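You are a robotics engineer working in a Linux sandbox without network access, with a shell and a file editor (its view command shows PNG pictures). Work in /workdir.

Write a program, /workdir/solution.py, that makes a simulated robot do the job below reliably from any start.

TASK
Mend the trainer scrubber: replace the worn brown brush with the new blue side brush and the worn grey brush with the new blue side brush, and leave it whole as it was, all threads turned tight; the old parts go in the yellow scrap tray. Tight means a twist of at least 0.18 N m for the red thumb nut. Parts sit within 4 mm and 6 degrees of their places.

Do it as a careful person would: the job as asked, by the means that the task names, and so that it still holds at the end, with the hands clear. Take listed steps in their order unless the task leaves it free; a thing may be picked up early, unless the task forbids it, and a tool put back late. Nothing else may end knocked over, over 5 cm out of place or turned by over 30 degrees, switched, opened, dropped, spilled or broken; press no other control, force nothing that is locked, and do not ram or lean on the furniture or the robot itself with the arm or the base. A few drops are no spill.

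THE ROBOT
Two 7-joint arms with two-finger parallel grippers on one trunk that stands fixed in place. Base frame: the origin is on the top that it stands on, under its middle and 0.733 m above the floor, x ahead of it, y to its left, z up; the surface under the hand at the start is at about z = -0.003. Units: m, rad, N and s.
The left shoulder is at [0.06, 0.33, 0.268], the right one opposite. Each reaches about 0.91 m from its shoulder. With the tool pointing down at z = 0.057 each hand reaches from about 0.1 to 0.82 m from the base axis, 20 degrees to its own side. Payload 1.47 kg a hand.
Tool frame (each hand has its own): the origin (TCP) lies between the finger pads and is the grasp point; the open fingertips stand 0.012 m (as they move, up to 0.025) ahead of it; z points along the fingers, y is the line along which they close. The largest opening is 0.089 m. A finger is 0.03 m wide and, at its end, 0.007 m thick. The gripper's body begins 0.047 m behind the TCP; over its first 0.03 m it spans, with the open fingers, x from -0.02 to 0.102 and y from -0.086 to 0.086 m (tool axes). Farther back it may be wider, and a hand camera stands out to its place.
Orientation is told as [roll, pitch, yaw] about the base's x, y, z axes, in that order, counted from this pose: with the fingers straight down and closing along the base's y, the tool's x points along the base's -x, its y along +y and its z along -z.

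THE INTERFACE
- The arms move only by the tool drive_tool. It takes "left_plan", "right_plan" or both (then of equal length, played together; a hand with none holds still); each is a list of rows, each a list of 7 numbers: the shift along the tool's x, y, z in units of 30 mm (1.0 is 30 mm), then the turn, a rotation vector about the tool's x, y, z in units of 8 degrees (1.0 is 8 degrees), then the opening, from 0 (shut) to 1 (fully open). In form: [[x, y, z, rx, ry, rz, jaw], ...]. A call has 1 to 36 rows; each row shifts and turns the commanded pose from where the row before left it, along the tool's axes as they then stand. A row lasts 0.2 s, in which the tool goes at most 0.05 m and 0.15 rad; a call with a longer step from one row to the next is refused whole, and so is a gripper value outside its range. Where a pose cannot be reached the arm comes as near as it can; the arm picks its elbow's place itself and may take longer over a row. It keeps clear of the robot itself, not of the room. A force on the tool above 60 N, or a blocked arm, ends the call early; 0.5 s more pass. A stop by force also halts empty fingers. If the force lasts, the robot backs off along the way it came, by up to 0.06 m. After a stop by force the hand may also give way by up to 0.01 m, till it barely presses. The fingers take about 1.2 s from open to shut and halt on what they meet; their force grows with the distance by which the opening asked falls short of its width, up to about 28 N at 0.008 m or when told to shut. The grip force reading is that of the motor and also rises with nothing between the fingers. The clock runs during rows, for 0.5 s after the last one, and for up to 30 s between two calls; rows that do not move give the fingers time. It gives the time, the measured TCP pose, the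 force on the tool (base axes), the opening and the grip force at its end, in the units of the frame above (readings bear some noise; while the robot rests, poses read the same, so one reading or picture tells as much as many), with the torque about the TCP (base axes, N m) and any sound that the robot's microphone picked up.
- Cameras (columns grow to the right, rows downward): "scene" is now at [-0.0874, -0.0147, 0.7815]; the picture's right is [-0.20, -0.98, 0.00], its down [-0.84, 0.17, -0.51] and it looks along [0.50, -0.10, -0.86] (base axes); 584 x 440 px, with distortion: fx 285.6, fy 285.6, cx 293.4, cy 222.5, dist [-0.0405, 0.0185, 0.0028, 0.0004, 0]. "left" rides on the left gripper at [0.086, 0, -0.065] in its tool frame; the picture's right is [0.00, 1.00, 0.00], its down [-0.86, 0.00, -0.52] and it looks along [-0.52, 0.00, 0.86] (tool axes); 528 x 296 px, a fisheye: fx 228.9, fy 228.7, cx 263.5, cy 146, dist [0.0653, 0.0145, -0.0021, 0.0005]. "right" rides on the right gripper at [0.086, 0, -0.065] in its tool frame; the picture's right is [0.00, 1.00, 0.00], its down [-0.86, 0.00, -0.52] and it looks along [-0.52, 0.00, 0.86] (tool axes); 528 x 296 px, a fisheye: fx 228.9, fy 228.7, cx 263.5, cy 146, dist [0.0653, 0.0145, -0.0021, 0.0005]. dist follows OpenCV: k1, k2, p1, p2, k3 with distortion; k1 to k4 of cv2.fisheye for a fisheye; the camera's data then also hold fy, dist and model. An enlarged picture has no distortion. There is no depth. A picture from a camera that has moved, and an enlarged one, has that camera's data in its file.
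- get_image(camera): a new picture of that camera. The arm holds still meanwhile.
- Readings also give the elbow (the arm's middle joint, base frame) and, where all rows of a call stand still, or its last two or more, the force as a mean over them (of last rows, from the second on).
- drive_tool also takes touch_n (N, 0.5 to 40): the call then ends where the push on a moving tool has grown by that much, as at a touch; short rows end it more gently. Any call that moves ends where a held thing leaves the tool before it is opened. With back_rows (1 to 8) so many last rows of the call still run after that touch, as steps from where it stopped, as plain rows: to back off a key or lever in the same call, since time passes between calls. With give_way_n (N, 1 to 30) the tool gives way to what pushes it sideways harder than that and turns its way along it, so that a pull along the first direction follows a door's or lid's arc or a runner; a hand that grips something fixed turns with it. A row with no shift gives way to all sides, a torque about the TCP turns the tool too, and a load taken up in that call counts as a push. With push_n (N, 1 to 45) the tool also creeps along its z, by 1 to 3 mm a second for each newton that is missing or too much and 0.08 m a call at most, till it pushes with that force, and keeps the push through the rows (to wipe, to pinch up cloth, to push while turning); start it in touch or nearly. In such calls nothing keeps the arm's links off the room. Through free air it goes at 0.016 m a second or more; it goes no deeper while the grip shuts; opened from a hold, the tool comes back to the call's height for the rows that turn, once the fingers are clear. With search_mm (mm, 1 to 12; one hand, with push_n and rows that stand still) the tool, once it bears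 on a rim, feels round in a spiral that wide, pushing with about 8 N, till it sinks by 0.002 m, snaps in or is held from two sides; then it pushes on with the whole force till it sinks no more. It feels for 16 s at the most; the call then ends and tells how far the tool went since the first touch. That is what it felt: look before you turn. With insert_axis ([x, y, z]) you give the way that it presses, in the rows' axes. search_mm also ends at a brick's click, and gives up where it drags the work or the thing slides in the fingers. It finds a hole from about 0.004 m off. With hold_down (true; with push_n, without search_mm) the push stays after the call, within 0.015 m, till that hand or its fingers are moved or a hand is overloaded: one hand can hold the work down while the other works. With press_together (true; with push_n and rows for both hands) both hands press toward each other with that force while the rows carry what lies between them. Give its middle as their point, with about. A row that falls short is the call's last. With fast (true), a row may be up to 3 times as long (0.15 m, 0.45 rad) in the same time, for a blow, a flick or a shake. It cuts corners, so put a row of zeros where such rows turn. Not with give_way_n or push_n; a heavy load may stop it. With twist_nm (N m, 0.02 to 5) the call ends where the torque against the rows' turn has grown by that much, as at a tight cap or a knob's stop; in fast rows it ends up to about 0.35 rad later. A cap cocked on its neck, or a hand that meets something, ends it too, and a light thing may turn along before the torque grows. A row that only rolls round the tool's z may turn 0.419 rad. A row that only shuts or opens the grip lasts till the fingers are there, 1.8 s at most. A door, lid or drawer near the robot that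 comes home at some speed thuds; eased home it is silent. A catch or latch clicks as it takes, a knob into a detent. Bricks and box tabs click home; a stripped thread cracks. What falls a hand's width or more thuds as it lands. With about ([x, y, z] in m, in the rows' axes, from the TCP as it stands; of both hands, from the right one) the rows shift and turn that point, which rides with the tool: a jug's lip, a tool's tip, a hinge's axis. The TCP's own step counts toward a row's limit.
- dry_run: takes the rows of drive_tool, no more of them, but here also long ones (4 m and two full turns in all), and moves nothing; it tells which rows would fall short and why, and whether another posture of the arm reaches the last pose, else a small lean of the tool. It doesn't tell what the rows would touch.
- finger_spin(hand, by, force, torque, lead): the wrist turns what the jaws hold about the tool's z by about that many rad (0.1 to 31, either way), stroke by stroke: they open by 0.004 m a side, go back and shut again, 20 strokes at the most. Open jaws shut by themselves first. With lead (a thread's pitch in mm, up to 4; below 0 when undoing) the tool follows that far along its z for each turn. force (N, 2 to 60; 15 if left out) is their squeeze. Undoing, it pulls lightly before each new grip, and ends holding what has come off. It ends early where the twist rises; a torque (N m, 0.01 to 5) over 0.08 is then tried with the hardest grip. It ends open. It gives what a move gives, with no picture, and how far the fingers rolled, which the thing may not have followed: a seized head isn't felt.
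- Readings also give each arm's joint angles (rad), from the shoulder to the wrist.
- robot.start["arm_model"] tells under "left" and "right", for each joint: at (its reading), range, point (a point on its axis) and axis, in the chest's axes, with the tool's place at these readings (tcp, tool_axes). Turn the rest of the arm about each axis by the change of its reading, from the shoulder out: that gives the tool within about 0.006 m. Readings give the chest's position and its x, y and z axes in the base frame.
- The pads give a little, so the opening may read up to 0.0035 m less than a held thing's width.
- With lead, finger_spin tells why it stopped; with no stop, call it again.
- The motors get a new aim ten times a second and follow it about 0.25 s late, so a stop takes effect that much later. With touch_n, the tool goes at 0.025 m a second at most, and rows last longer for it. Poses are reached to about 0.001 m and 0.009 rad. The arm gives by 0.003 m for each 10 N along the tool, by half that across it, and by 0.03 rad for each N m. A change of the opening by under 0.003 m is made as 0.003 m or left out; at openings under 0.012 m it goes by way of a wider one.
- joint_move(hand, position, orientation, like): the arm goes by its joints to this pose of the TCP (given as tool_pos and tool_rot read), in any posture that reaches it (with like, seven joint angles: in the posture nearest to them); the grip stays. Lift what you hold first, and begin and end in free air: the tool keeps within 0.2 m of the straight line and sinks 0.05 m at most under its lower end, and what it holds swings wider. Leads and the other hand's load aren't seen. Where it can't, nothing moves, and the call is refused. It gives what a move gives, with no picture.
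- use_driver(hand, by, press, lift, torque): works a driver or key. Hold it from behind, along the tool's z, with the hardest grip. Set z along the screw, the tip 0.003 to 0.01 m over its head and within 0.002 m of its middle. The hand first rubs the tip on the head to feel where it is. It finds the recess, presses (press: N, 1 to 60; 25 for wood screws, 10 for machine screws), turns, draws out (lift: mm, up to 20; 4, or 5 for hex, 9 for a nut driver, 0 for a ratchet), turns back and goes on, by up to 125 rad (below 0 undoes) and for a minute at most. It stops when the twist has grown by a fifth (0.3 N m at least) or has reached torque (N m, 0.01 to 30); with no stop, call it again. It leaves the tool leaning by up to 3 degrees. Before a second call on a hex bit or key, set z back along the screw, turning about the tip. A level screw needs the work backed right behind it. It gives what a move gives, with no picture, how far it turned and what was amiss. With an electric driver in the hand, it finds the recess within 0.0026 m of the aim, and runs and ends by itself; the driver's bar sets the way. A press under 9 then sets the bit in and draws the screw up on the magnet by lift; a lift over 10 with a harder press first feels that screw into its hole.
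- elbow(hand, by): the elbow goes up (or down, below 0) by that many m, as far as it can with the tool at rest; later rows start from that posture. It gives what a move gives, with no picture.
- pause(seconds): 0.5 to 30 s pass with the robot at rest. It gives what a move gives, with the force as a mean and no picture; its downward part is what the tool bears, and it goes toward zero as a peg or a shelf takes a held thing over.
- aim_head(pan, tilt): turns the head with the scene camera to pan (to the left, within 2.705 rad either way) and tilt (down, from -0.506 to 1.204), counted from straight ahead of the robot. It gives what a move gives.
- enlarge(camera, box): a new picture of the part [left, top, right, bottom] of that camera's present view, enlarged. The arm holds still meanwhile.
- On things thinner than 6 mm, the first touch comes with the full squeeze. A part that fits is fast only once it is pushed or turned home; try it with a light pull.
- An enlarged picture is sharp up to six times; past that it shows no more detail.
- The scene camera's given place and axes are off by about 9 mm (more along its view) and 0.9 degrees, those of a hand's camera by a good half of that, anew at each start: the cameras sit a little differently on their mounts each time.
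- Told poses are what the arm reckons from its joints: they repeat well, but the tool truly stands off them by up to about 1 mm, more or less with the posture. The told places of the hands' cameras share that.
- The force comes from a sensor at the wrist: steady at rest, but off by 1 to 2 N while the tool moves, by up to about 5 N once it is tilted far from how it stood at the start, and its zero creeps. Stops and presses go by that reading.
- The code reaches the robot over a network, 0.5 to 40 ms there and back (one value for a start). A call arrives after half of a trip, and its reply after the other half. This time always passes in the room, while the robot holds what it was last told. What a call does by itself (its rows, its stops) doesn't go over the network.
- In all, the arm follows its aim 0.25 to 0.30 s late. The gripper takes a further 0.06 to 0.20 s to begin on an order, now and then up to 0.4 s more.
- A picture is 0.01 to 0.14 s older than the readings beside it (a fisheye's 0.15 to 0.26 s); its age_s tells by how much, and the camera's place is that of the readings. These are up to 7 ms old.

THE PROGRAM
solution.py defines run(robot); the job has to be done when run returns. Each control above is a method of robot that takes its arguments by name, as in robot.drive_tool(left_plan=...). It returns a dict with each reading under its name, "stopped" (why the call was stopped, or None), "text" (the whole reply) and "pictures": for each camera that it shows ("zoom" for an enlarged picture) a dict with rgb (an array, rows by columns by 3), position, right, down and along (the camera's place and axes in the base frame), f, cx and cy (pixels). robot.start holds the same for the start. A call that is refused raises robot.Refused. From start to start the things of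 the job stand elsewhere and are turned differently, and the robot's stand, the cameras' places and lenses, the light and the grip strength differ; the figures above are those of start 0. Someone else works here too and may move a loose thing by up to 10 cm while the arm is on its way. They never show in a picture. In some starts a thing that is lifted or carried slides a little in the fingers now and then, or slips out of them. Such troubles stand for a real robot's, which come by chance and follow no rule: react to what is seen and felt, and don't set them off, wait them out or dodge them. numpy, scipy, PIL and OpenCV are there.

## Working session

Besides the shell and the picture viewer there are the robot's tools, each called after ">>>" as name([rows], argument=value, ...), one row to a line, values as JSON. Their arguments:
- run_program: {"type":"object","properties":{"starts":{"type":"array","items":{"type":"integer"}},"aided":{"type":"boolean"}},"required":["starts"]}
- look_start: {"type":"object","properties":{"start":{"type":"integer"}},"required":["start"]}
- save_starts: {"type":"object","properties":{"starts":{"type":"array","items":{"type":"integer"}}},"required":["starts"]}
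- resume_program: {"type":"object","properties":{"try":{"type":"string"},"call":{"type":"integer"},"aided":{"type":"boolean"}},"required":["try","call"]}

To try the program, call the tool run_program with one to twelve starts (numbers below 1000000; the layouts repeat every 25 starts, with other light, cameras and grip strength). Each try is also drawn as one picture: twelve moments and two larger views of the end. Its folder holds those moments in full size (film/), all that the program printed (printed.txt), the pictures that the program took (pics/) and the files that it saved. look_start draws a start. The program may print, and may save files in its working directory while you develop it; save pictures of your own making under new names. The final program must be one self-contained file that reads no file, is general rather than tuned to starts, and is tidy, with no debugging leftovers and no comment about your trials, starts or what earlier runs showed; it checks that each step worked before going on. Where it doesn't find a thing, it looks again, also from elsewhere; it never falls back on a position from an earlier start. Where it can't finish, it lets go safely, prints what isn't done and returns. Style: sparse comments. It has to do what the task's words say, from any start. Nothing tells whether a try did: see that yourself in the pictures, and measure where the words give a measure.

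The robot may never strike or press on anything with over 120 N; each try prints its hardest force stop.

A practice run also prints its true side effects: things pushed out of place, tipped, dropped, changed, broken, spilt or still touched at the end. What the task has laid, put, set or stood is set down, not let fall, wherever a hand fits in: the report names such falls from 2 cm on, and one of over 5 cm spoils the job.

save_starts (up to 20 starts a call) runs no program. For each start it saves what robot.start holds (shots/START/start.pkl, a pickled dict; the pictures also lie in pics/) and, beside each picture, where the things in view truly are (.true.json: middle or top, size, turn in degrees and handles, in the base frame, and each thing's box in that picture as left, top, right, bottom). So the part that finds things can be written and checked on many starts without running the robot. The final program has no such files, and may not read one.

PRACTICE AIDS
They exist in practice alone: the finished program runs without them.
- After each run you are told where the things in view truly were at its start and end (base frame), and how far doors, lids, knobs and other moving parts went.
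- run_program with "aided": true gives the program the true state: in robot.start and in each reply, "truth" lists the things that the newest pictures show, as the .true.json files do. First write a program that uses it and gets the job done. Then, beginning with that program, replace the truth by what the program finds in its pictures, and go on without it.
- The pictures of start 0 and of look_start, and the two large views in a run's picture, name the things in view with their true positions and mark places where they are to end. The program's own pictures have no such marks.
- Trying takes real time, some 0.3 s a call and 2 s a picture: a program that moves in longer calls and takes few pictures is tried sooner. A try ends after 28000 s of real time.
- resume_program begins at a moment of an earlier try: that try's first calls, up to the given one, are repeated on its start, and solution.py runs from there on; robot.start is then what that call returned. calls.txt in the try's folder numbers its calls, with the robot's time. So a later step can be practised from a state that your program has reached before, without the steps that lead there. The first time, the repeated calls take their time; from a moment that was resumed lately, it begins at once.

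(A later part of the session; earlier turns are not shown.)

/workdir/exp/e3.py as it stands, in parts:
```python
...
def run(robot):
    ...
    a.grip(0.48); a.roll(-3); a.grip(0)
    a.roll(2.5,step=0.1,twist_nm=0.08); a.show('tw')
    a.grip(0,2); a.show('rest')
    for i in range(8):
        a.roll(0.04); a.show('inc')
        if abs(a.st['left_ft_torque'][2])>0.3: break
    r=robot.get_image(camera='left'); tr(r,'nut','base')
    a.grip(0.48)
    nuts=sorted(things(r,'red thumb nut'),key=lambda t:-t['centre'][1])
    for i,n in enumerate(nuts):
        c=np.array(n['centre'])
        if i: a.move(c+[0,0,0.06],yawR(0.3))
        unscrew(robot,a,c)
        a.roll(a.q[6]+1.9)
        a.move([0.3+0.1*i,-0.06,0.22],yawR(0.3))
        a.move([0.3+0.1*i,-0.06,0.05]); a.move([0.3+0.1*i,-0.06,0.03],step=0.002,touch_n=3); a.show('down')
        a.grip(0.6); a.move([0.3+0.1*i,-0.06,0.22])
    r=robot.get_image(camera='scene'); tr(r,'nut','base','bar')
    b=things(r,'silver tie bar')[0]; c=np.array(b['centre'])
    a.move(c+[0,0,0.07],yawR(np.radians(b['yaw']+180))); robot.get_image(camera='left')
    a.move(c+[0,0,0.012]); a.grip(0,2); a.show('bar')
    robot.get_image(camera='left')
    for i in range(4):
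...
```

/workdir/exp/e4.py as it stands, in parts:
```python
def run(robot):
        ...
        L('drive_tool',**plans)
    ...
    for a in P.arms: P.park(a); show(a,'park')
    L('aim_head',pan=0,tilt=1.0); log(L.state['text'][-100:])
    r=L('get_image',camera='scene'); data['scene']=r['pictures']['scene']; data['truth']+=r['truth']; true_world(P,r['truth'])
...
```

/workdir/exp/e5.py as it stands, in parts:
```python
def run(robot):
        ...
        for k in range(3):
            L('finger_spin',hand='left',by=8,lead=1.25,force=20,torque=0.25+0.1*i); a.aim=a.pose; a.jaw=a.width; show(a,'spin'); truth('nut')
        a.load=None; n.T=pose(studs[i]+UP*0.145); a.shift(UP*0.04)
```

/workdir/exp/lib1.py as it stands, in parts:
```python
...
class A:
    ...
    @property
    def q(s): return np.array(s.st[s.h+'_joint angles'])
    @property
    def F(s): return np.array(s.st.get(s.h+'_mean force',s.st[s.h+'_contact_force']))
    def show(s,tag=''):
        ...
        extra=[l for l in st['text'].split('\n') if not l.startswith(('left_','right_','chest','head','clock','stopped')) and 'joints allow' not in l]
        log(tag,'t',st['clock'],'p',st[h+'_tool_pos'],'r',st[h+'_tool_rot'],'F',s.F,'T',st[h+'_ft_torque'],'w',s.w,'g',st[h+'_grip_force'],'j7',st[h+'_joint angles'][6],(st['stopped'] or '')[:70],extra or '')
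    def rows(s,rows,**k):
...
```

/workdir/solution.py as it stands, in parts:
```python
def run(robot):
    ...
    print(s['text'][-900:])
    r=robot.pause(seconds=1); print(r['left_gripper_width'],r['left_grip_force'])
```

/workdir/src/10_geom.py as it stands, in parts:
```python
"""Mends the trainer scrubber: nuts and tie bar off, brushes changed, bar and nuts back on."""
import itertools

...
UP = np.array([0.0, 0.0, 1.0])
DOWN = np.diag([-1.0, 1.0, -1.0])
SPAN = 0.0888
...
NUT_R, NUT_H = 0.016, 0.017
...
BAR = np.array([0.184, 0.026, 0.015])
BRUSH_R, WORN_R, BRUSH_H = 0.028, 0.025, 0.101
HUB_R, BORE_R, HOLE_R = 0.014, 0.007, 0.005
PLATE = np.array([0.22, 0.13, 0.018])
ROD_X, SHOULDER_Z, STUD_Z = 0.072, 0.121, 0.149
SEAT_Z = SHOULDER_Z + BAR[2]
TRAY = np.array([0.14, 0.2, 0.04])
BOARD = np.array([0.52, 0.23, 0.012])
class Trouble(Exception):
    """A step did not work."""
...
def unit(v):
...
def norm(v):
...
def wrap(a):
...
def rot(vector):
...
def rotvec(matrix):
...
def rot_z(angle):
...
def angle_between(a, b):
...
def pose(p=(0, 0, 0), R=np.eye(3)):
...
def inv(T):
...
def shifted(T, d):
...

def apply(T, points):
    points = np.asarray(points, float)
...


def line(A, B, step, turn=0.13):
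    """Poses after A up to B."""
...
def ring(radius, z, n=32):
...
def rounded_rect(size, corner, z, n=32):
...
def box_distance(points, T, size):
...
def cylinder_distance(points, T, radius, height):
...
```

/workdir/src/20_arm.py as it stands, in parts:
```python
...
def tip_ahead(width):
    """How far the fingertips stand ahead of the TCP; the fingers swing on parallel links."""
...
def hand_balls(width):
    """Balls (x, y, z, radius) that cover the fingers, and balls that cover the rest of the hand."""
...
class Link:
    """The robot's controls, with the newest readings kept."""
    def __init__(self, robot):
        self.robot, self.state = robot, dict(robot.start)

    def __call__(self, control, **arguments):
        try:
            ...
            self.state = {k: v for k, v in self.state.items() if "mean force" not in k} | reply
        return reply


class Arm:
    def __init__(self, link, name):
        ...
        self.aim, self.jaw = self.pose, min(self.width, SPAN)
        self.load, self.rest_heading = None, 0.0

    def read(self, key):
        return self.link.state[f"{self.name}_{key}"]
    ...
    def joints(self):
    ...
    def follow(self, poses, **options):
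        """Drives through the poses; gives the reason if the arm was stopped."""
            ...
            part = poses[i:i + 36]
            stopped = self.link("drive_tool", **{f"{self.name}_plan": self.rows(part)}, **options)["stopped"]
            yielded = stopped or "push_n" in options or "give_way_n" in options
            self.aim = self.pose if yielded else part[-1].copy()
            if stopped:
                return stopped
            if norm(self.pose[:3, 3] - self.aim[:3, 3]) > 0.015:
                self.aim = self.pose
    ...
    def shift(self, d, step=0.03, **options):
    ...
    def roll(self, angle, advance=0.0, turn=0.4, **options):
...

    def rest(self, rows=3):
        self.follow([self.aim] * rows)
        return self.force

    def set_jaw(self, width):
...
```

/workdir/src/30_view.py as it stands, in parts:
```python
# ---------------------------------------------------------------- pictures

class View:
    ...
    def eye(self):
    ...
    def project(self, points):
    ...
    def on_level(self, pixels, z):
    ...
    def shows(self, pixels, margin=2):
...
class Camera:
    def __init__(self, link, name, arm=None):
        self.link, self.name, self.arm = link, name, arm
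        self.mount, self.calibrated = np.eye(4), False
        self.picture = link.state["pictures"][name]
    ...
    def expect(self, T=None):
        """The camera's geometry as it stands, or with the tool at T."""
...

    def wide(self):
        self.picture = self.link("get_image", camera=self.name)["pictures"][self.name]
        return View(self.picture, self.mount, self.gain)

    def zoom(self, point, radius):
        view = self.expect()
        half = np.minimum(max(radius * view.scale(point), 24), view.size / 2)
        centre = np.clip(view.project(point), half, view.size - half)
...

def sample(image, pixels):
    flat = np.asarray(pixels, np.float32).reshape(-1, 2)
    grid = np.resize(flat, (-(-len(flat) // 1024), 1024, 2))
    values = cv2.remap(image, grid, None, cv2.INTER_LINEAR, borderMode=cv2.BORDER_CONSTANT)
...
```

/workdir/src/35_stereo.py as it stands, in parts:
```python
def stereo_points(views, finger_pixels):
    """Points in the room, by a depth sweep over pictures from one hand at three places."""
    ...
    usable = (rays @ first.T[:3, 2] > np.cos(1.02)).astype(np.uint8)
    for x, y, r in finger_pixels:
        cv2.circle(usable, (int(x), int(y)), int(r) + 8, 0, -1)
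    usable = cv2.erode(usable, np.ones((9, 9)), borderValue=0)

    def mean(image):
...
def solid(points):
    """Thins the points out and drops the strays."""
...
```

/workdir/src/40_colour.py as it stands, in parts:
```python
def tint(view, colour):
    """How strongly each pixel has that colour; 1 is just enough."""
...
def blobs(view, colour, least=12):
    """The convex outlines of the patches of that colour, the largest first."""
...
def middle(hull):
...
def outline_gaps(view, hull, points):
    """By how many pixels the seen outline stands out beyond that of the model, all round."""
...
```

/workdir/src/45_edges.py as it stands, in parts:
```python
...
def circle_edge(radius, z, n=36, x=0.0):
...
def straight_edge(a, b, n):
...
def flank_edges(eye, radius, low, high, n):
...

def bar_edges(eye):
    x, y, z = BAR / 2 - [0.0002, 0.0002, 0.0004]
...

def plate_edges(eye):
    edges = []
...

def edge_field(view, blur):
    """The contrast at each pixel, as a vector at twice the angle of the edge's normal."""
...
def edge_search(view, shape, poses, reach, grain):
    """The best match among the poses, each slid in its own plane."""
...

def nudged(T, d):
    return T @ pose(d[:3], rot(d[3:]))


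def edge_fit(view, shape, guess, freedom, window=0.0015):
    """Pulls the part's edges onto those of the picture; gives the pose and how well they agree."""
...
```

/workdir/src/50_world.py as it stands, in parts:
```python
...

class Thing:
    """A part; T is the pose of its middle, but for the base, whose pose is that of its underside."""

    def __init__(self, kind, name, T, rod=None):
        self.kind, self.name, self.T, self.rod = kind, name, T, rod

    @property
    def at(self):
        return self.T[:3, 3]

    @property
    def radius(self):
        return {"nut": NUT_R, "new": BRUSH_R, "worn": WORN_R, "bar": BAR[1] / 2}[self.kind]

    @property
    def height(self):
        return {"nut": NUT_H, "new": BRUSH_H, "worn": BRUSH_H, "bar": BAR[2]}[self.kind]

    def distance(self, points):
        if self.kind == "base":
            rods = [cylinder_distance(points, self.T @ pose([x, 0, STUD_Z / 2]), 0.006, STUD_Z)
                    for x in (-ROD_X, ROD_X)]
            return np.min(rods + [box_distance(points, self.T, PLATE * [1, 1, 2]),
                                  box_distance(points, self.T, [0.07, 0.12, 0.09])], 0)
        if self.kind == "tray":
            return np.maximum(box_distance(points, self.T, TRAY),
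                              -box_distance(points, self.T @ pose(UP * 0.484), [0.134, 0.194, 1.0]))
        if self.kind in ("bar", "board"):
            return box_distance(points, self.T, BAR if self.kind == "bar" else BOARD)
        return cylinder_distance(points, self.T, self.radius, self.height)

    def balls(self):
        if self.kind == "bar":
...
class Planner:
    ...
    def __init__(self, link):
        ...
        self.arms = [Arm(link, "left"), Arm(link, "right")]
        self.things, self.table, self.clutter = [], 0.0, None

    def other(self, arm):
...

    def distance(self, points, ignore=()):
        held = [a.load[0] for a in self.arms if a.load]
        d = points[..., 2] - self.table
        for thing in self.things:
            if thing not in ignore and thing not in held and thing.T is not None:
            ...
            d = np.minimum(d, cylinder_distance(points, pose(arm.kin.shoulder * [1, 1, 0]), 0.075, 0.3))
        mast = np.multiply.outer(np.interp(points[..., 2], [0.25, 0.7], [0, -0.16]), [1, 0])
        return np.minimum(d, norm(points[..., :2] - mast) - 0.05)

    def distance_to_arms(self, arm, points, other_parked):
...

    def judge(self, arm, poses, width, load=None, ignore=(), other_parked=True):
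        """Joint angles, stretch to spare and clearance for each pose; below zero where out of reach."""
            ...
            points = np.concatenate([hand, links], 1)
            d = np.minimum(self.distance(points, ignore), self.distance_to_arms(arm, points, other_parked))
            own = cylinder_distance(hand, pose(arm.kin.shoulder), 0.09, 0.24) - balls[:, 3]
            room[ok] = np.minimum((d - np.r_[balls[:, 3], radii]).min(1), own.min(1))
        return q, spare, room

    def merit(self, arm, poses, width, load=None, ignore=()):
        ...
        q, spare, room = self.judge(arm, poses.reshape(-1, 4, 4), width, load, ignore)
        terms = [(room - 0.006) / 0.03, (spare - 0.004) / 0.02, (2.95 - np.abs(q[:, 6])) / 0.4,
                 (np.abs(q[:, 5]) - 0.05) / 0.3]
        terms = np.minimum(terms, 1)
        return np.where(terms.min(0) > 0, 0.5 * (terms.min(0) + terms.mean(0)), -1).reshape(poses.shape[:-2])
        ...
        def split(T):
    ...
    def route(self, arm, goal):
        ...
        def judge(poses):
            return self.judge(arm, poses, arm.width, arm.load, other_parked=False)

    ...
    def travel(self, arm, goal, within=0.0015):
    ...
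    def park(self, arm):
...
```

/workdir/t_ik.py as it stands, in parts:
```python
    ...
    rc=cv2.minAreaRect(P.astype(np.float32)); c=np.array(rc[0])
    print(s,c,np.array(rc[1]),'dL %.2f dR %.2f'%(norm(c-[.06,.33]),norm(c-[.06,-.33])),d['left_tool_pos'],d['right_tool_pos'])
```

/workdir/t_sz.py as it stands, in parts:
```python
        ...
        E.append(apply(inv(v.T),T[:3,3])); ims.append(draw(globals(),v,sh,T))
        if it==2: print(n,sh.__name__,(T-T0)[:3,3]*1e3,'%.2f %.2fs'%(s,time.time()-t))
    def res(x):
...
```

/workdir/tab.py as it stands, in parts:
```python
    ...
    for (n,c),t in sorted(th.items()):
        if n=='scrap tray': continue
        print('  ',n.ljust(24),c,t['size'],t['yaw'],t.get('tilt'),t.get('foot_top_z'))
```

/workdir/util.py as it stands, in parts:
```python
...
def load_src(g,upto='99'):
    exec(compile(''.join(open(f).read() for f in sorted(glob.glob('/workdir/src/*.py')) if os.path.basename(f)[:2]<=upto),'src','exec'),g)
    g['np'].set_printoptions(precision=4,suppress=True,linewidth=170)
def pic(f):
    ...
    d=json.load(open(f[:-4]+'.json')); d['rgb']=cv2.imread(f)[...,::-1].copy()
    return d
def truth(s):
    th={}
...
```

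```bash
cd /workdir && python - <<'E'
def sub(f,a,b,n=1):
    s=open(f).read(); assert a in s,(f,a); open(f,'w').write(s.replace(a,b,n))
f='src/20_arm.py'
sub(f,'''        self.robot, self.state = robot, dict(robot.start)
''','''        self.robot, self.state, self.at_rest = robot, dict(robot.start), True
''')
sub(f,'''        return reply

''','''        self.at_rest = control in ("pause", "get_image", "enlarge")
        return reply

    def settle(self):
        if not self.at_rest:
            self("pause", seconds=0.6)

''')
sub(f,'''        self.load, self.rest_heading = None, 0.0
''','''        self.load, self.rest_heading = None, 0.0
        self.camera = Camera(link, name, self)
''')
sub(f,'''            if stopped:
                return stopped
''','''            if stopped and "left the tool" in stopped:
                raise Trouble(f"a part slipped out of the {self.name} hand")
            if stopped:
                return stopped
''')
sub(f,'''    def rest(self, rows=3):
        self.follow([self.aim] * rows)
        return self.force
''','''    def wind(self, wrist):
        """Rolls until the wrist joint reads that angle."""
        self.roll(self.joints[6] - wrist)

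    def heading(self, point):
        return np.arctan2(*(point - self.kin.shoulder)[1::-1])

    def above(self, point, wrist=0.0):
        """The pose with the fingers straight down and the wrist joint at about that angle."""
        return pose(point, rot_z(self.heading(point) + np.pi + wrist) @ DOWN)

    def rest(self):
        self.link.settle()
        return self.force
''')
f='src/30_view.py'
sub(f,'''    def wide(self):
''','''    def wide(self):
        self.link.settle()
''')
sub(f,'''    def zoom(self, point, radius):
''','''    def zoom(self, point, radius):
        self.link.settle()
''')
sub(f,"self.mount, self.calibrated = np.eye(4), False","self.mount = np.eye(4)")
sub(f,'''

def sample(''','''
    def calibrate(self, sights, leeway):
        """Corrects the mount from (view, where a point seemed, where it is); gives the points' level shift."""
        seen = [apply(inv(view.T), seemed) for view, seemed, _ in sights]

        def misfit(u):
            gaps = [u]
            for (view, _, point), q in zip(sights, seen):
                gap = apply(inv(nudged(view.told, u[:6] * spread)), point + np.r_[u[6:] * leeway, 0]) - q
                gaps.append((gap - 0.8 * unit(q) * (gap @ unit(q))) / (0.0002 + 0.001 * norm(q)))
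            return np.concatenate(gaps)

        spread = np.repeat([0.007, 0.012], 3)
        fit = least_squares(misfit, np.zeros(8), loss="soft_l1", f_scale=2)
        self.mount = nudged(np.eye(4), fit.x[:6] * spread)
        return np.r_[fit.x[6:] * leeway, 0]


def sample(''')
sub('src/45_edges.py','''def nudged(T, d):
    return T @ pose(d[:3], rot(d[3:]))


''','')
sub('src/10_geom.py','''def apply(T''','''def nudged(T, d):
    return T @ pose(d[:3], rot(d[3:]))


def apply(T''')
s=open('src/45_edges.py').read()
a=s.index('def plate_edges'); b=s.index('def edge_field')
open('src/45_edges.py','w').write(s[:a]+'''def slab_edges(eye, size=PLATE):
    """The outline of a flat box, from its underside."""
    edges = []
    for axis, s in itertools.product((0, 1), (-1, 1)):
        out, along = s * np.eye(3)[axis], np.eye(3)[1 - axis] * (size[1 - axis] / 2 - 0.015)
        centre = out * size[axis] / 2 + UP * (0.001 if eye @ out > size[axis] / 2 else size[2] - 0.001)
        edges.append(straight_edge(centre - along, centre + along, 30))
    return np.vstack(edges)


EDGES = {"nut": nut_edges, "bar": bar_edges, "new": hub_edges, "worn": hub_edges}


'''+s[b:])
open('src/40_colour.py','a').write('''def outline_fit(view, hull, body, guess, freedom):
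    """Fits the body's outline, shifting it and turning it about the vertical; gives pose and misfit."""
    scale = view.scale(guess[:3, 3])

    def moved(u):
        d = u * freedom
        return pose(guess[:3, 3] + d[:3], rot_z(d[3]) @ guess[:3, :3])

    def gaps(u):
        return outline_gaps(view, hull, apply(moved(u), body)) / scale

    def misfit(u):
        gap = gaps(u) / (0.001 + 1 / scale)
        # Something in front may hide a piece of the outline.
        return np.r_[gap / (1 + gap ** 2) ** np.where(gap < 0, 0.35, 0.15), u]

    u = least_squares(misfit, np.zeros(4), max_nfev=25, ftol=1e-3).x
    return moved(u), np.sqrt(np.mean(gaps(u) ** 2))


COLOUR = {"nut": "red", "new": "blue", "tray": "yellow"}
BODY = {"nut": np.vstack([ring(0.0157, z) for z in (-0.008, 0.008)]),
        "new": np.vstack([ring(BRUSH_R - 0.001, z) for z in (-0.043, 0.043)]),
        "tray": np.vstack([rounded_rect(TRAY, 0.012, z) for z in (-0.02, 0.02)])}


def sightings(view, kind, level, near=None):
    """(misfit, pose) for each patch that might be such a part, standing or lying on that level."""
    body, found = BODY[kind], []
    half = body.max(0)
    stances = [(half[2], R) for R in rot_z([0, 0.8, 1.6, 2.4] if kind == "tray" else [0])]
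    if kind != "tray":
        stances += [(half[0], R @ rot([0, -np.pi / 2, 0])) for R in rot_z([0, 1, 2])]
    for hull in blobs(view, COLOUR[kind])[:16]:
        spot = view.on_level(middle(hull), level + half.min())
        size = np.sqrt(cv2.contourArea(hull.astype(np.float32))) / view.scale(spot) / norm(half)
        if 0.7 < size < 2.6 and norm(spot) < 1.15 and (near is None or norm(spot - near) < 0.3):
            fits = [outline_fit(view, hull, body, pose(view.on_level(middle(hull), level + z), R),
                                [0.1, 0.1, 0.03 if kind == "nut" else 0.002, 3]) for z, R in stances]
            T, misfit = min(fits, key=lambda fit: fit[1] - 0.0003 * fit[0][2, 2])
            found.append((misfit + 0.003 * (not view.shows(hull).all()), T))
    return sorted(found, key=lambda sighting: sighting[0])


def scrubber_sighting(view, level):
    """The likeliest pair of red nuts over a green plate: how likely, and the plate's pose."""
    nuts, green, best = [], tint(view, "green"), (0, None)
    for hull in blobs(view, "red")[:30]:
        spot = view.on_level(middle(hull), level + SEAT_Z + NUT_H / 2)
        if 0.02 < np.sqrt(cv2.contourArea(hull.astype(np.float32))) / view.scale(spot) < 0.04 and norm(spot) < 1.1:
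            nuts.append(spot)
    corners = np.array(list(itertools.product((-0.095, -0.07, 0.07, 0.095), (-0.048, 0.048), [PLATE[2]])))
    for a, b in itertools.combinations(nuts, 2):
        T = pose((a + b) / 2 * [1, 1, 0] + UP * level, rot_z(np.arctan2(*(b - a)[1::-1])))
        likely = np.mean(sample(green, view.project(apply(T, corners))) > 1)
        likely *= np.exp(-((norm(b - a) - 2 * ROD_X) / 0.02) ** 2)
        best = max(best, (likely, T), key=lambda option: option[0])
    return best


''')
f='src/50_world.py'
s=open(f).read()
a=s.index('class Thing'); b=s.index('    def balls')
s=s[:a]+'''class Thing:
    """T is the pose of its middle, or of the underside for base and board; rod is -1, 1, or 0 if loose."""

    def __init__(self, kind, name, T=None, rod=0):
        self.kind, self.name, self.T, self.rod = kind, name, T, rod
        self.radius = {"nut": NUT_R, "new": BRUSH_R, "worn": WORN_R, "bar": BAR[1] / 2}.get(kind, 0.006)
        self.height = {"nut": NUT_H, "bar": BAR[2], "rod": STUD_Z, "tray": TRAY[2]}.get(kind, BRUSH_H)
        self.lost_at, self.to_turn = None, 0.0

    @property
    def at(self):
        return self.T[:3, 3]

    @property
    def top(self):
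        return apply(self.T, UP * self.height / 2)

    @property
    def upright(self):
        return self.T[2, 2] > 0.9

    def distance(self, points):
        if self.kind == "base":
            return np.minimum(box_distance(points, self.T, PLATE * [1, 1, 2]), box_distance(points, self.T, MAT))
        if self.kind == "tray":
            return np.maximum(box_distance(points, self.T, TRAY),
                              -box_distance(points, self.T @ pose(UP * 0.484), [*TRAY[:2] - 0.006, 1.0]))
        if self.kind in ("bar", "board"):
            return box_distance(points, self.T, BAR if self.kind == "bar" else BOARD * [1, 1, 2])
        return cylinder_distance(points, self.T, self.radius, self.height)

'''+s[b:]
open(f,'w').write(s)
sub('src/10_geom.py','PLATE = np.array([0.22, 0.13, 0.018])','PLATE, MAT = np.array([0.22, 0.13, 0.018]), np.array([0.07, 0.12, 0.09])')
sub(f,'''        self.things, self.table, self.clutter = [], 0.0, None
''','''        self.things, self.table, self.clutter = [], -0.004, None
        self.board = Thing("board", "work board")
''')
sub(f,'''    def distance(self, points, ignore=()):
        held = [a.load[0] for a in self.arms if a.load]
        d = points[..., 2] - self.table
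''','''    def headroom(self, points):
        d = points[..., 2] - self.table
        return d if self.board.T is None else np.minimum(d, self.board.distance(points))

    def distance(self, points, ignore=()):
        held = [a.load[0] for a in self.arms if a.load]
        mast = np.multiply.outer(np.interp(points[..., 2], [0.25, 0.7], [0, -0.16]), [1, 0])
        d = norm(points[..., :2] - mast) - 0.05
''')
sub(f,'''        mast = np.multiply.outer(np.interp(points[..., 2], [0.25, 0.7], [0, -0.16]), [1, 0])
        return np.minimum(d, norm(points[..., :2] - mast) - 0.05)
''','''        return d
''')
sub(f,"ignore=(), other_parked=True):","ignore=(), on_the_way=False):")
sub(f,'''            d = np.minimum(self.distance(points, ignore), self.distance_to_arms(arm, points, other_parked))
            own = cylinder_distance(hand, pose(arm.kin.shoulder), 0.09, 0.24) - balls[:, 3]
            room[ok] = np.minimum((d - np.r_[balls[:, 3], radii]).min(1), own.min(1))
''','''            radii = np.r_[balls[:, 3], radii]
            d = np.minimum(self.distance(points, ignore), self.distance_to_arms(arm, points, not on_the_way)) - radii
            floor = (self.headroom(points) - radii) * (1 if on_the_way else 3)
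            own = cylinder_distance(hand, pose(arm.kin.shoulder), 0.09, 0.24) - balls[:, 3]
            room[ok] = np.min([d.min(1), floor.min(1), own.min(1)], 0)
''')
sub(f,"other_parked=False)","on_the_way=True)")
sub(f,'''        terms = [(room - 0.006) / 0.03, (spare - 0.004) / 0.02, (2.95 - np.abs(q[:, 6])) / 0.4,
                 (np.abs(q[:, 5]) - 0.05) / 0.3]
''','''        stretch = norm((apply(poses.reshape(-1, 4, 4), -0.247 * UP) - arm.kin.shoulder)[:, :2])
        terms = [(room - 0.006) / 0.025, (spare - 0.004) / 0.02, (2.8 - np.abs(q[:, 6])) / 0.5,
                 (np.abs(q[:, 5]) - 0.05) / 0.3, (stretch - 0.1) / 0.22]
''')
E
cat > src/60_lookout.py <<'E'
# ---------------------------------------------------------------- finding things

class Lookout(Planner):
    """Finds the parts and keeps track of them."""

    def __init__(self, link):
        super().__init__(link)
        self.scene, self.overviews = Camera(link, "scene"), []
        self.base, self.tray = Thing("base", "scrubber"), Thing("tray", "scrap tray")
        self.bar = Thing("bar", "tie bar", rod=1)
        self.rods = {rod: Thing("rod", "rod", rod=rod) for rod in (-1, 1)}
        self.nuts = [Thing("nut", "first thumb nut", rod=-1), Thing("nut", "second thumb nut", rod=1)]
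        self.worn = [Thing("worn", "worn brown brush", rod=-1), Thing("worn", "worn grey brush", rod=1)]
        self.new = [Thing("new", "first blue brush"), Thing("new", "second blue brush")]
        self.things = [self.base, self.tray, self.bar, *self.rods.values(), *self.nuts, *self.worn, *self.new]

    def seat(self, thing, rod):
        """The part's pose when it sits in its place on that rod."""
        foot = {"nut": SEAT_Z, "bar": SHOULDER_Z, "rod": 0}.get(thing.kind, PLATE[2])
        return self.base.T @ pose([0 if thing is self.bar else rod * ROD_X, 0, foot + thing.height / 2])

    def set_base(self, T):
        self.base.T, self.table = T, T[2, 3] - BOARD[2]
        for thing in self.things:
            if thing.rod:
                thing.T = self.seat(thing, thing.rod)

    def level(self, point):
        """The height of the board or the table under the point."""
        on_board = np.all(np.abs(apply(inv(self.board.T), point)[..., :2]) < BOARD[:2] / 2, -1)
        return self.table + BOARD[2] * on_board

    def gaze(self, point):
        d = point - self.scene.expect().eye
        self.link("aim_head", pan=float(np.clip(np.arctan2(d[1], max(d[0], 0.05)), -1.5, 1.5)),
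                  tilt=float(np.clip(np.arctan2(-d[2], norm(d[:2])), 0, 1.2)))
        return self.scene.wide()

    def head_sweep(self):
        for arm in self.arms:
            self.park(arm)
        return [self.gaze(rot_z(pan) @ [0.4, 0, 0]) for pan in (0.9, -0.9, 0)]

    def fly_over(self):
        """Pictures from both hands at three places high over the table."""
        def move_both(goals):
            ways = [line(arm.aim, goal, 0.04) for arm, goal in zip(self.arms, goals)]
            rows = np.arange(max(map(len, ways)))
            plans = {f"{arm.name}_plan": arm.rows(way[np.minimum(rows, len(way) - 1)])
                     for arm, way in zip(self.arms, ways)}
            if self.link("drive_tool", **plans)["stopped"]:
                raise Trouble("the arms were stopped while looking round")
            for arm, goal in zip(self.arms, goals):
                arm.aim = goal

        turns = [rot([0, 0.22, 0]) @ rot_z(0.2 * arm.side) @ DOWN for arm in self.arms]
        move_both([pose([*arm.aim[:2, 3], 0.47], R) for arm, R in zip(self.arms, turns)])
        shots = []
        for x, y in (0.34, 0.17), (0.29, 0.245), (0.25, 0.17):
            move_both([pose([x, y * arm.side, 0.53], R) for arm, R in zip(self.arms, turns)])
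            shots.append([arm.camera.wide() for arm in self.arms])
        return dict(zip(self.arms, zip(*shots)))

    def map_clutter(self, points):
        """Keeps those points that belong to no known thing as things to stay clear of."""
        self.clutter = None
        points = solid(points[(points[:, 2] > self.table + 0.045) & (self.distance(points) > 0.04)])
        self.clutter = cKDTree(points) if len(points) else None

    def survey(self):
        shots = self.fly_over()
        points = np.vstack([stereo_points(views, arm.pose) for arm, views in shots.items()])
        self.overviews = [view for views in shots.values() for view in views]
        self.map_clutter(points)
        if not (self.find_scrubber(self.overviews + [self.scene.expect()]) or self.find_scrubber(self.head_sweep())):
            raise Trouble("the scrubber was not found")
        self.map_clutter(points)
        for arm in self.arms:
            self.choose_rest(arm)
        for arm in self.arms:
            self.calibrate(arm)
            for view in shots[arm]:
                view.T = view.told @ arm.camera.mount
        self.tell_ends(self.inspect(arm))
        self.park(arm)
        self.calibrate_scene()
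        for thing in (self.tray, *self.new):
            self.search(thing, self.overviews)
        self.map_clutter(points)

    def find_scrubber(self, views):
        found = [scrubber_sighting(view, self.table + BOARD[2]) for view in views]
        likely, T = max(found, key=lambda option: option[0])
        if likely > 0.3:
            if self.base.T is not None and T[:3, 0] @ self.base.T[:3, 0] < 0:
                T = T @ pose(R=rot_z(np.pi))
            self.set_base(T)
        return likely > 0.3

    def choose_rest(self, arm):
        """An idle hand waits over the strip that the work is laid out on, away from the walls."""
        def aside(point):
            return abs(apply(inv(self.base.T), point)[1])

        headings = -arm.side * np.linspace(0, 0.6, 7)
        limit = max(aside(arm.kin.shoulder) + 0.06, 0.32)
        arm.rest_heading = min(headings, key=lambda h: max(aside(arm.kin.shoulder + rot_z(h) @ [0.37, 0, 0]), limit))

    def sight_nut(self, camera, near):
        """A close picture of the standing nut near that point, and where its middle seems to be."""
        view = camera.zoom(near, 0.04)
        for _, T in sightings(view, "nut", near[2] - NUT_H / 2):
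            T = edge_search(view, nut_edges, [pose(T[:3, 3])], 0.005, 0.0005)
            T, score = edge_fit(view, nut_edges, T, [0.01, 0.01, 0.01, 0, 0, 0])
            if score > 0.35 and norm(T[:3, 3] - near) < 0.045:
                return view, T[:3, 3]
        raise Trouble("a thumb nut was not where it was expected")

    def calibrate(self, arm):
        """Feels how high the nearer nut stands, and learns from pictures of it how the hand's camera sits."""
        nut = min(self.nuts, key=lambda nut: abs(norm((nut.at - arm.kin.shoulder)[:2]) - 0.42))
        arm.jaw = SPAN
        self.travel(arm, arm.above(nut.at + UP * 0.12, -1.6))
        found = sightings(arm.camera.wide(), "nut", nut.at[2] - NUT_H / 2, nut.at)
        centre = min((T[:3, 3] for _, T in found), key=lambda p: norm(p - nut.at), default=nut.at)
        sights = []
        for wrist, offset in (-1.6, [0, 0, 0.075]), (1.54, [0, 0, 0.075]), (1, [0.05, 0.05, 0.1]), (-0.6, [0.04, -0.05, 0.13]):
            self.travel(arm, arm.above(centre, wrist) @ pose(-np.array(offset)))
            sights.append(self.sight_nut(arm.camera, centre))
        centre = (sights[0][1] + sights[1][1]) / 2
        arm.jaw = 0.014
        self.travel(arm, arm.above(centre + UP * (NUT_H / 2 + tip_ahead(arm.jaw) + 0.02)), 0.001)
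        centre[2] = self.feel(arm, 0.045) - tip_ahead(arm.width) - NUT_H / 2
        arm.shift(UP * 0.04)
        centre += arm.camera.calibrate([(*sight, centre) for sight in sights], 0.02)
        self.set_base(shifted(self.base.T, centre - nut.at))

    def feel(self, arm, depth):
        """Goes down until the hand touches; gives the height of the TCP there."""
        free = arm.rest()[2]
        if not arm.shift(-UP * depth, 0.0016, touch_n=3.5):
            raise Trouble("the hand touched nothing where it should")
        pressing = arm.rest()[2] - free
        return arm.pose[2, 3] + max(pressing, 0) * 2e-5

    def calibrate_scene(self):
        view, sights = self.gaze(self.base.at), []
        for nut in self.nuts:
            with contextlib.suppress(Trouble):
                sights.append((*self.sight_nut(self.scene, nut.at), nut.at))
        self.scene.calibrate(sights, 0)
        view.T = view.told @ self.scene.mount
        self.overviews.append(view)
        under = shifted(self.base.T, -UP * BOARD[2]) @ pose(R=rot_z(np.linspace(-0.1, 0.1, 11)))
        self.board.T = edge_search(view, lambda eye: slab_edges(eye, BOARD), under, 0.04, 0.002)

    def tell_ends(self, view):
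        """Turns the base's axes so that the brown brush is on the first rod."""
        def brownness(brush):
            bristles = np.vstack([ring(0.02, z, 24) for z in (0, 0.015, 0.03)])
            bristles = bristles[bristles[:, 1] * np.sign(apply(inv(brush.T), view.eye)[1]) > 0.016]
            r, _, b = sample(view.rgb, view.project(apply(brush.T, bristles))).mean(0)
            return r / b

        if brownness(self.worn[0]) < brownness(self.worn[1]):
            self.set_base(self.base.T @ pose(R=rot_z(np.pi)))

    def inspect(self, arm):
        """Measures where the plate and its studs are now."""
        for _ in range(3):
            options = np.array([self.base.T @ pose([x, 0, STUD_Z], rot_z(yaw) @ DOWN) @ pose([-0.025, 0, -0.085])
                                for x in (0, -0.04, 0.04) for yaw in (-1.57, 1.57, -1.1, 1.1, -2.0, 2.0)])
            arm.jaw = SPAN
            self.travel(arm, options[np.argmax(self.merit(arm, options, SPAN) - 0.02 * (np.arange(len(options)) // 2))])
            view = arm.camera.zoom(self.base.at + UP * 0.04, 0.14)
            turned = self.base.T @ pose(R=rot_z(np.linspace(-0.1, 0.1, 11)))
            T, score = edge_fit(view, slab_edges, edge_search(view, slab_edges, turned, 0.015, 0.001),
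                                [0.01, 0.01, 0, 0, 0, 0.05])
            if score > 0.35:
                self.set_base(T)
                self.refine_base(arm)
                return view
            self.find_scrubber(self.head_sweep())
        raise Trouble("the scrubber's plate was not made out")

    def refine_base(self, arm):
        """Goes by the studs, or by the nuts that hide them."""
        ends, heights = [], []
        for rod, stud in self.rods.items():
            nut = next((nut for nut in self.nuts if nut.rod == rod), None)
            ends.append(self.sight_nut(arm.camera, nut.at)[1] if nut else self.sight_stud(arm, stud.top))
        d, centre = ends[1] - ends[0], np.mean(ends, 0)
        if abs(norm(d[:2]) - 2 * ROD_X) < 0.002:
            self.set_base(pose([*centre[:2], self.base.at[2]], rot_z(np.arctan2(d[1], d[0]))))

    def sight_stud(self, arm, tip):
        view = arm.camera.zoom(tip, 0.03)
        T = edge_search(view, stud_edges, [pose(tip)], 0.002, 0.0003)
        T, score = edge_fit(view, stud_edges, T, [0.002, 0.002, 0, 0, 0, 0], 0.0006)
        return T[:3, 3] if score > 0.4 else tip

    def look_at(self, point, distance):
        """Brings the hand that gets there best to where its camera sees the point."""
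        options = []
        for arm, lean in itertools.product(self.arms, (0, 0.3, 0.6, 0.9)):
            outward = rot(rot_z(arm.heading(point)) @ [0, -lean, 0])
            wrists = np.linspace(-2.4, 2.4, 7)
            poses = pose(point, outward @ arm.above(point, wrists)[:, :3, :3]) @ pose([0, 0, -distance])
            merit = self.merit(arm, poses, SPAN)
            worth = merit - 0.4 * lean - 0.02 * np.abs(wrists) - 0.2 * norm(arm.pose[:3, 3] - point)
            options += [(w, arm, T) for w, T in zip(worth[merit > 0], poses[merit > 0])]
        if not options:
            raise Trouble("no hand gets near enough to look")
        _, arm, T = max(options, key=lambda option: option[0])
        arm.jaw = SPAN
        self.travel(arm, T, 0.005)
        return arm

    def is_another(self, thing, point):
        return any(t is not thing and t.kind == thing.kind and t.T is not None and norm(t.at - point) < 1.3 * t.radius
                   for t in self.things)

    def suspects(self, thing, views):
        """Where the pictures agree that such a part may be, the likeliest place first."""
        found = [s for view in views for s in sightings(view, thing.kind, self.table + 0.006 * (thing is not self.tray))]
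        found = [(1 / (1 + (misfit / 0.002) ** 2), T) for misfit, T in found if not self.is_another(thing, T[:3, 3])]
        while found:
            T = max(found, key=lambda s: s[0] + sum(w for w, T in found if norm(T[:3, 3] - s[1][:3, 3]) < 0.02))[1]
            found = [s for s in found if norm(s[1][:3, 3] - T[:3, 3]) > 0.05]
            yield T

    def search(self, thing, views=()):
        """Looks closely wherever the part may be, until it is found."""
        def guesses():
            if last is not None:
                yield last
            if thing.lost_at is not None:
                yield shifted(last, (thing.lost_at - last[:3, 3]) * [1, 1, 0])
            if thing.kind in COLOUR:
                yield from itertools.islice(self.suspects(thing, views), 3)
                yield from itertools.islice(self.suspects(thing, self.head_sweep()), 3)
            for x, y in (-0.25, 0), (0.25, 0), (0, -0.18), (0, 0.12), (-0.3, -0.2), (0.3, -0.2):
                yield self.base.T @ pose([x, y, 0.02])

        last = thing.T
        for guess in guesses():
            thing.T = last
            with contextlib.suppress(Trouble):
                spot = np.r_[guess[:2, 3], self.table + 0.04]
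                near_scrubber = self.base.distance(spot) < 0.1
                arm = self.look_at(spot, 0.22 if near_scrubber or thing.kind in ("bar", "tray") else 0.17)
                thing.T = guess
                if self.measure(arm, thing):
                    thing.lost_at = None
                    return
        thing.T = last
        raise Trouble(f"the {thing.name} was not found")

    def measure(self, arm, thing):
        """Updates the part's pose from the hand's camera; tells whether it was seen."""
        if thing is self.tray:
            return self.measure_tray(arm.camera.wide())
        for T in self.candidates(arm, thing):
            T = self.close_fit(arm, thing, T) if T[2, 2] > 0.9 else self.lying_fit(arm, thing, T)
            if T is not None and not self.is_another(thing, T[:3, 3]):
                thing.T, thing.rod = T, self.rod_through(thing, T)
                return True
        return False

    def rod_through(self, thing, T):
        for rod in self.rods:
            off = inv(self.seat(thing, rod)) @ T
            in_line = abs(off[0, 0] if thing is self.bar else off[2, 2]) > 0.99 and norm(off[:2, 3]) < 0.004
            if in_line and T[2, 3] - thing.height / 2 < self.base.at[2] + STUD_Z - 0.002:
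                return rod
        return 0

    def candidates(self, arm, thing):
        """Rough poses for the part, the likeliest first."""
        if thing.kind in COLOUR:
            level = thing.at[2] - thing.height / 2 if thing.rod else self.level(thing.at)
            found = sightings(arm.camera.wide(), thing.kind, level, thing.at)
            found = [T for _, T in found if not self.is_another(thing, T[:3, 3])]
            found.sort(key=lambda T: norm(T[:3, 3] - thing.at))
            yield from [T for T in found[:1] if norm(T[:3, 3] - thing.at) < 0.02] + [thing.T] + found[:3]
            return
        yield thing.T
        view = arm.camera.wide()
        turns = rot_z(np.arange(0, np.pi, 0.035) if thing is self.bar else [0])
        for level in self.table + np.array([BOARD[2], 0.002]):
            poses = pose([*thing.at[:2], level + thing.height / 2], turns)
            yield edge_search(view, EDGES[thing.kind], poses, 0.12, 0.003 if thing is self.bar else 0.0015)

    def close_fit(self, arm, thing, T):
        shape, is_bar = EDGES[thing.kind], thing is self.bar
        top = apply(T, UP * thing.height / 2)
        view = arm.camera.zoom(top, 0.115 if is_bar else 0.04)
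        depths = np.outer([0, -0.004, 0.004, -0.008, 0.008], (top - view.eye) / abs((top - view.eye)[2]))
        poses = T @ pose(R=rot_z(np.linspace(-0.06, 0.06, 9))) if is_bar else shifted(T, depths)
        T = edge_search(view, shape, poses, 0.008 if is_bar else 0.01, 0.0008 if is_bar else 0.0006)
        tilt = 0.02 * (shape is hub_edges)
        T, score = edge_fit(view, shape, T, [0.01, 0.01, 0.01, tilt, tilt, 0.03 * is_bar])
        return T if score > 0.42 else None

    def lying_fit(self, arm, thing, T):
        view = arm.camera.zoom(T[:3, 3], thing.height / 2 + 0.035)
        found = sightings(view, thing.kind, self.level(T[:3, 3]), T[:3, 3])
        if not found or found[0][0] > 0.004 or found[0][1][2, 2] > 0.9:
            return None
        T = found[0][1]
        if thing.kind == "nut":
            return T
        ends = [T @ pose(R=rot([turn, 0, 0])) @ pose(UP * 0.005) for turn in (0, np.pi)]
        fits = [edge_fit(view, hub_side_edges, edge_search(view, hub_side_edges, end @ pose(np.outer(np.arange(-5, 6) * 0.001, UP)),
                         [0, 0.004], 0.0008), [0.002, 0.002, 0.002, 0, 0, 0]) for end in ends]
        return ends[np.argmax([score for _, score in fits])]

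    def measure_tray(self, view):
        level = self.table + TRAY[2] / 2
        hulls = [h for h in blobs(view, "yellow", 60) if norm(view.on_level(middle(h), level) - self.tray.at) < 0.22]
        if not hulls:
            return False
        hull, R = np.vstack(hulls), self.tray.T[:3, :3]
        guesses = [pose([*self.tray.at[:2], level], R), *pose(view.on_level(middle(hull), level), rot_z([0, -0.6, 0.6]) @ R)]
        fits = [outline_fit(view, hull, BODY["tray"], guess, [0.03, 0.03, 0, 0.3]) for guess in guesses]
        T, misfit = fits[np.argmin([misfit for _, misfit in fits] - np.array([0.001, 0, 0, 0]))]
        if misfit < 0.012:
            self.tray.T = T
        return misfit < 0.012

    def measure_load(self, arm):
        """Looks how the part sits in the fingers now."""
        thing, held = arm.load
        self.check_grip(arm, thing)
        if thing.kind != "nut" and held[2, 2] > -0.95:
            return False
        shape, T, is_bar = EDGES[thing.kind], arm.pose @ held, thing is self.bar
        view = arm.camera.wide() if is_bar else arm.camera.zoom(apply(T, UP * (thing.height / 2 - 0.006)), 0.038)
        pitches = rot(np.outer([0, -0.04, 0.04, -0.08, 0.08] if is_bar else [0], arm.pose[:3, 1]))
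        poses = [pose(T[:3, 3] - UP * slid, R @ T[:3, :3])
                 for slid in np.arange(-0.0015, min(thing.height, 0.028), 0.0015) for R in pitches]
        T = edge_search(view, shape, poses, [0.012, 0.002] if is_bar else 0.006, 0.0007)
        T, score = edge_fit(view, shape, T, [0.01, 0.01, 0.01, 0.03, 0.03, 0.03 * is_bar])
        if score > 0.35:
            arm.load = thing, inv(arm.pose) @ T
        return score > 0.35

    def check_grip(self, arm, thing):
        if not -0.0045 < arm.width - 2 * thing.radius < 0.003:
            raise Trouble(f"the {thing.name} is not in the fingers as it should be")


E
python - <<'E'
def sub(f,a,b,n=1):
    s=open(f).read(); assert a in s,(f,a); open(f,'w').write(s.replace(a,b,n))
import os; os.chdir('/workdir')
sub('src/10_geom.py','import itertools','import contextlib\nimport itertools')
f='src/35_stereo.py'
sub(f,'(views, finger_pixels)','(views, tool)')
sub(f,'''    for x, y, r in finger_pixels:
        cv2.circle(usable, (int(x), int(y)), int(r) + 8, 0, -1)
''','''    balls = np.vstack(hand_balls(SPAN))
    balls = balls[(balls[:, 0] < 0.03) & (balls[:, 2] > -0.09)]
    for centre, radius in zip(apply(tool, balls[:, :3]), balls[:, 3]):
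        x, y = views[-1].project(centre)
        cv2.circle(usable, (int(x), int(y)), int(radius * views[-1].scale(centre)) + 8, 0, -1)
''')
sub('src/45_edges.py','''def bar_edges''','''def hub_side_edges(eye):
    """The hub of a brush that lies on its side."""
    rim = circle_edge(HUB_R, BRUSH_H / 2 - 0.0007, 48)
    return np.vstack([rim[(rim[:, :2] @ eye[:2] > HUB_R ** 2) != (eye[2] > BRUSH_H / 2)],
                      flank_edges(eye, HUB_R, BRUSH_H / 2 - 0.009, BRUSH_H / 2 - 0.002, 8)])


def bar_edges''')
E
cat >> util.py <<'E'
def sub(f,a,b,n=1):
    f=glob.glob(f'/workdir/src/{f}*')[0] if f.isdigit() else f
    s=open(f).read(); assert a in s,(f,a); open(f,'w').write(s.replace(a,b,n))
def between(f,a,b,new):
    f=glob.glob(f'/workdir/src/{f}*')[0] if f.isdigit() else f
    s=open(f).read(); i=s.index(a); j=s.index(b,i+1) if b else len(s); open(f,'w').write(s[:i]+new+s[j:])
E
cat > exp/dbg.py <<'E'
import time, pickle, traceback, functools
np.set_printoptions(precision=4,suppress=True,linewidth=200)
_f=open('log.txt','w'); _t0=time.time(); _G={'depth':0,'truth':{},'n':0,'link':None}
def log(*a):
    L=_G['link']
    print('%d %.0fs'%(_G['n'],L.state['clock'] if L else 0),' '*_G['depth']+' '.join(map(str,a)),file=_f,flush=True)
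def _fmt(x):
    if isinstance(x,Thing): return x.name.replace(' ','_')
    if isinstance(x,(Arm,Camera)): return x.name
    if isinstance(x,np.ndarray):
        if x.shape==(4,4): return 'T%s z%s yaw%.1f'%(x[:3,3],x[:3,2].round(3),np.degrees(np.arctan2(x[1,0],x[0,0])))
        return str(x) if x.size<=7 else 'arr%s'%(x.shape,)
    if isinstance(x,(tuple,list)): return '('+', '.join(map(_fmt,x[:4]))+')'
    if isinstance(x,(float,np.floating)): return '%.4g'%x
    if isinstance(x,(int,str,bool,np.bool_,type(None))): return str(x)
    return getattr(x,'__name__',type(x).__name__)
_KIND={'trainer scrubber base':'base','silver tie bar':'bar','blue side brush':'new','red thumb nut':'nut','worn brown brush':'worn','worn grey brush':'worn','yellow scrap tray':'tray','scrubber work board':'board'}
def _err(kind,T):
    c=[t for t in _G['truth'] if _KIND.get(t['name'])==kind]
    if not c or T is None: return ''
    p=T[:3,3]+UP*{'base':STUD_Z/2,'board':0.006}.get(kind,0)
    t=min(c,key=lambda t:norm(t['centre']-p))
    return 'ERR %s %s yaw %.1f tilt %s/%.1f'%(kind,((p-t['centre'])*1e3).round(1),np.degrees(wrap(np.arctan2(T[1,0],T[0,0])-np.radians(t['yaw']))),t.get('tilt'),np.degrees(angle_between(T[:3,2],UP)))
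_call=Link.__call__
def _logged_call(self,control,**k):
    _G['link']=self; _G['n']+=1
    r=_call(self,control,**k)
    if r.get('pictures') and 'truth' in r: _G['truth']=r['truth']
    opts={a:b for a,b in k.items() if 'plan' not in a}
    if (control=='drive_tool' and (opts or r['stopped'])) or control in('finger_spin','elbow','joint_move'):
        h=k.get('hand') or ('left' if 'left_plan' in k else 'right')
        extra=[l for l in r['text'].split('\n') if not l.startswith(('left','right','chest','head','clock','stopped','stops so'))]
        log('.',control[:6],h[0],opts,r[h+'_tool_pos'],'F',r[h+'_contact_force'],'T',r[h+'_ft_torque'],'w',r[h+'_gripper_width'],'j',r[h+'_joint angles'][2::4],(r['stopped'] or '')[11:110],extra or '')
    return r
Link.__call__=_logged_call
def _trace(cls,name,after=None,enter=True):
    f=getattr(cls,name,None) if cls else globals().get(name)
    if f is None: return
    @functools.wraps(f)
    def g(*a,**k):
        args=' '.join(_fmt(x) for x in a[1:])
        if enter: log('>',name,args)
        _G['depth']+=1
        try: r=f(*a,**k)
        except Trouble as e:
            _G['depth']-=1; log('!!',name,e); raise
        _G['depth']-=1
        if r is not None or after: log('<',name,'' if enter else args[:60],'=',_fmt(r),after(r,*a) if after else '')
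        return r
    setattr(cls,name,g) if cls else globals().__setitem__(name,g)
_trace(None,'edge_fit',enter=False)
_trace(Camera,'calibrate',lambda r,c,*a:'mount %s %s'%(c.mount[:3,3]*1e3,np.degrees(rotvec(c.mount[:3,:3]))),False)
_trace(Planner,'travel')
for _n in 'calibrate feel look_at head_sweep search lying_fit'.split(): _trace(Lookout,_n)
for _n in 'find_scrubber inspect tell_ends'.split(): _trace(Lookout,_n,lambda r,s,*a:_fmt(s.base.T)+_err('base',s.base.T))
_trace(Lookout,'calibrate_scene',lambda r,s:_fmt(inv(s.base.T)@s.board.T))
_trace(Lookout,'measure',lambda r,s,arm,t:'%s rod %d %s'%(_fmt(t.T),t.rod,_err(t.kind,t.T)))
_trace(Lookout,'measure_load',lambda r,s,arm:_fmt(arm.load[1])+_err(arm.load[0].kind,arm.pose@arm.load[1]))
def _dump(r,s):
    pickle.dump(dict(start={k:v for k,v in s.link.robot.start.items()},things=[(t.T,t.rod) for t in s.things],board=s.board.T,table=s.table,clutter=None if s.clutter is None else s.clutter.data,
      rest=[a.rest_heading for a in s.arms],mounts=[a.camera.mount for a in s.arms]+[s.scene.mount],over=[v.__dict__ for v in s.overviews]),open('world.pkl','wb'))
    return 'rt %.0f'%(time.time()-_t0)
_trace(Lookout,'survey',_dump)
if 'Mender' in globals():
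    for _n,_v in list(vars(Mender).items())+list(vars(Handler).items()):
        if callable(_v) and not _n.startswith('__') and _n not in('holds','access','opening'): _trace(Mender,_n)
E
cat > exp/e7.py <<'E'
def run(robot):
    Lookout(Link(robot)).survey()
E
cat src/*.py exp/dbg.py exp/e7.py > solution.py
cat > t_find.py <<'E'
from util import *
load_src(globals())
class L: pass
for s in list(range(23))+[24,26,27,29,30,46]:
    st=pickle.load(open(f'shots/{s}/start.pkl','rb')); L.state=st; t=truth(s); o=[]
    for c in ('scene','left','right'):
        v=Camera(L,c).expect()
        l,T=scrubber_sighting(v,0.008); b=[x for x in t if 'base' in x['name']][0]
        o.append('%.2f/%s'%(l,'%.0f'%(1e3*norm(T[:2,3]-b['centre'][:2])) if T is not None else '-'))
        if c=='scene':
          for k,n in (('new','blue side'),('tray','scrap tray')):
            for m,T in sightings(v,k,0.002)[:3]:
                o.append('%s%.1f/%.0f%s'%(k[0],m*1e3,1e3*min(norm(T[:2,3]-x.get('centre',x.get('top'))[:2]) for x in t if n in x['name']),'L'*int(T[2,2]<.9)))
    print(s,*o)
E
time python t_find.py
```

```text
0 0.93/18 n3.6/63L n4.4/58L t2.1/10 0.75/7 0.75/8
1 1.00/6 n15.8/46L t5.1/10 0.73/4 0.65/14
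2 0.99/4 n7.4/9 n7.7/5 t9.9/10 0.68/14 0.62/10
3 0.99/5 n6.6/33L n9.3/18L t4.3/6 0.68/13 0.75/6
4 0.94/23 n15.8/29L t7.1/41 0.74/16 0.37/2
5 0.75/11 n7.3/12L t6.1/6 0.83/11 0.00/-
6 1.00/16 n5.0/33L n5.4/29L t1.5/19 0.00/- 0.64/11
7 0.99/8 n5.9/3 n7.9/6 t12.2/13 0.61/10 0.11/17
8 0.88/26 n1.9/24 n1.9/29 t2.1/42 0.00/- 0.72/10
9 0.97/16 n4.9/58L t5.3/16 0.75/5 0.74/5
10 0.94/22 n5.5/31 n5.7/29 t6.8/29 0.62/3 0.62/6
11 0.93/22 n7.7/12 n8.5/22 t11.5/37 0.73/4 0.73/7
12 0.62/10 n10.4/17 n17.8/17 t9.7/18 0.40/17 0.49/8
13 0.73/34 n6.2/36 n6.6/40 t14.5/39 0.70/3 0.75/2
14 0.00/- t5.8/14 0.00/- 0.00/-
15 1.00/17 n4.6/8 n5.9/9 t20.4/53 0.62/2 0.00/-
16 1.00/27 n4.8/32 n5.6/26 t3.2/33 0.74/3 0.75/16
17 0.97/12 n3.7/11 n7.1/12 t9.2/25 0.00/- 0.46/14
18 0.98/4 n5.3/4 n7.6/16 t7.0/4 0.69/10 0.00/199
19 0.41/27 n8.3/48 n8.5/55 t3.8/18 0.62/2 1.00/6
20 0.98/10 n3.3/5 n3.5/10 t6.4/9 0.62/7 0.36/6
21 0.94/19 n5.6/25 n6.1/18L t4.4/30 0.74/5 0.62/5
22 0.62/33 n9.8/20 n10.7/19 t9.8/28 0.99/9 0.62/1
24 0.90/40 n6.5/31 n9.0/28 t12.2/52 0.62/10 0.37/4
26 0.98/6 n13.4/11L t6.6/8 0.74/10 0.75/5
27 0.98/14 n6.6/20 n6.8/13 t6.9/12 0.73/5 0.29/21
29 0.91/23 n16.7/32L t11.7/60 0.75/5 0.74/3
30 0.91/11 n6.8/28L t10.4/15 0.00/- 0.62/7
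46 1.00/12 n5.2/12 n7.0/10L t6.3/12 0.75/6 0.62/15
real	0m4.627s
user	0m4.184s
sys	0m0.555s
```

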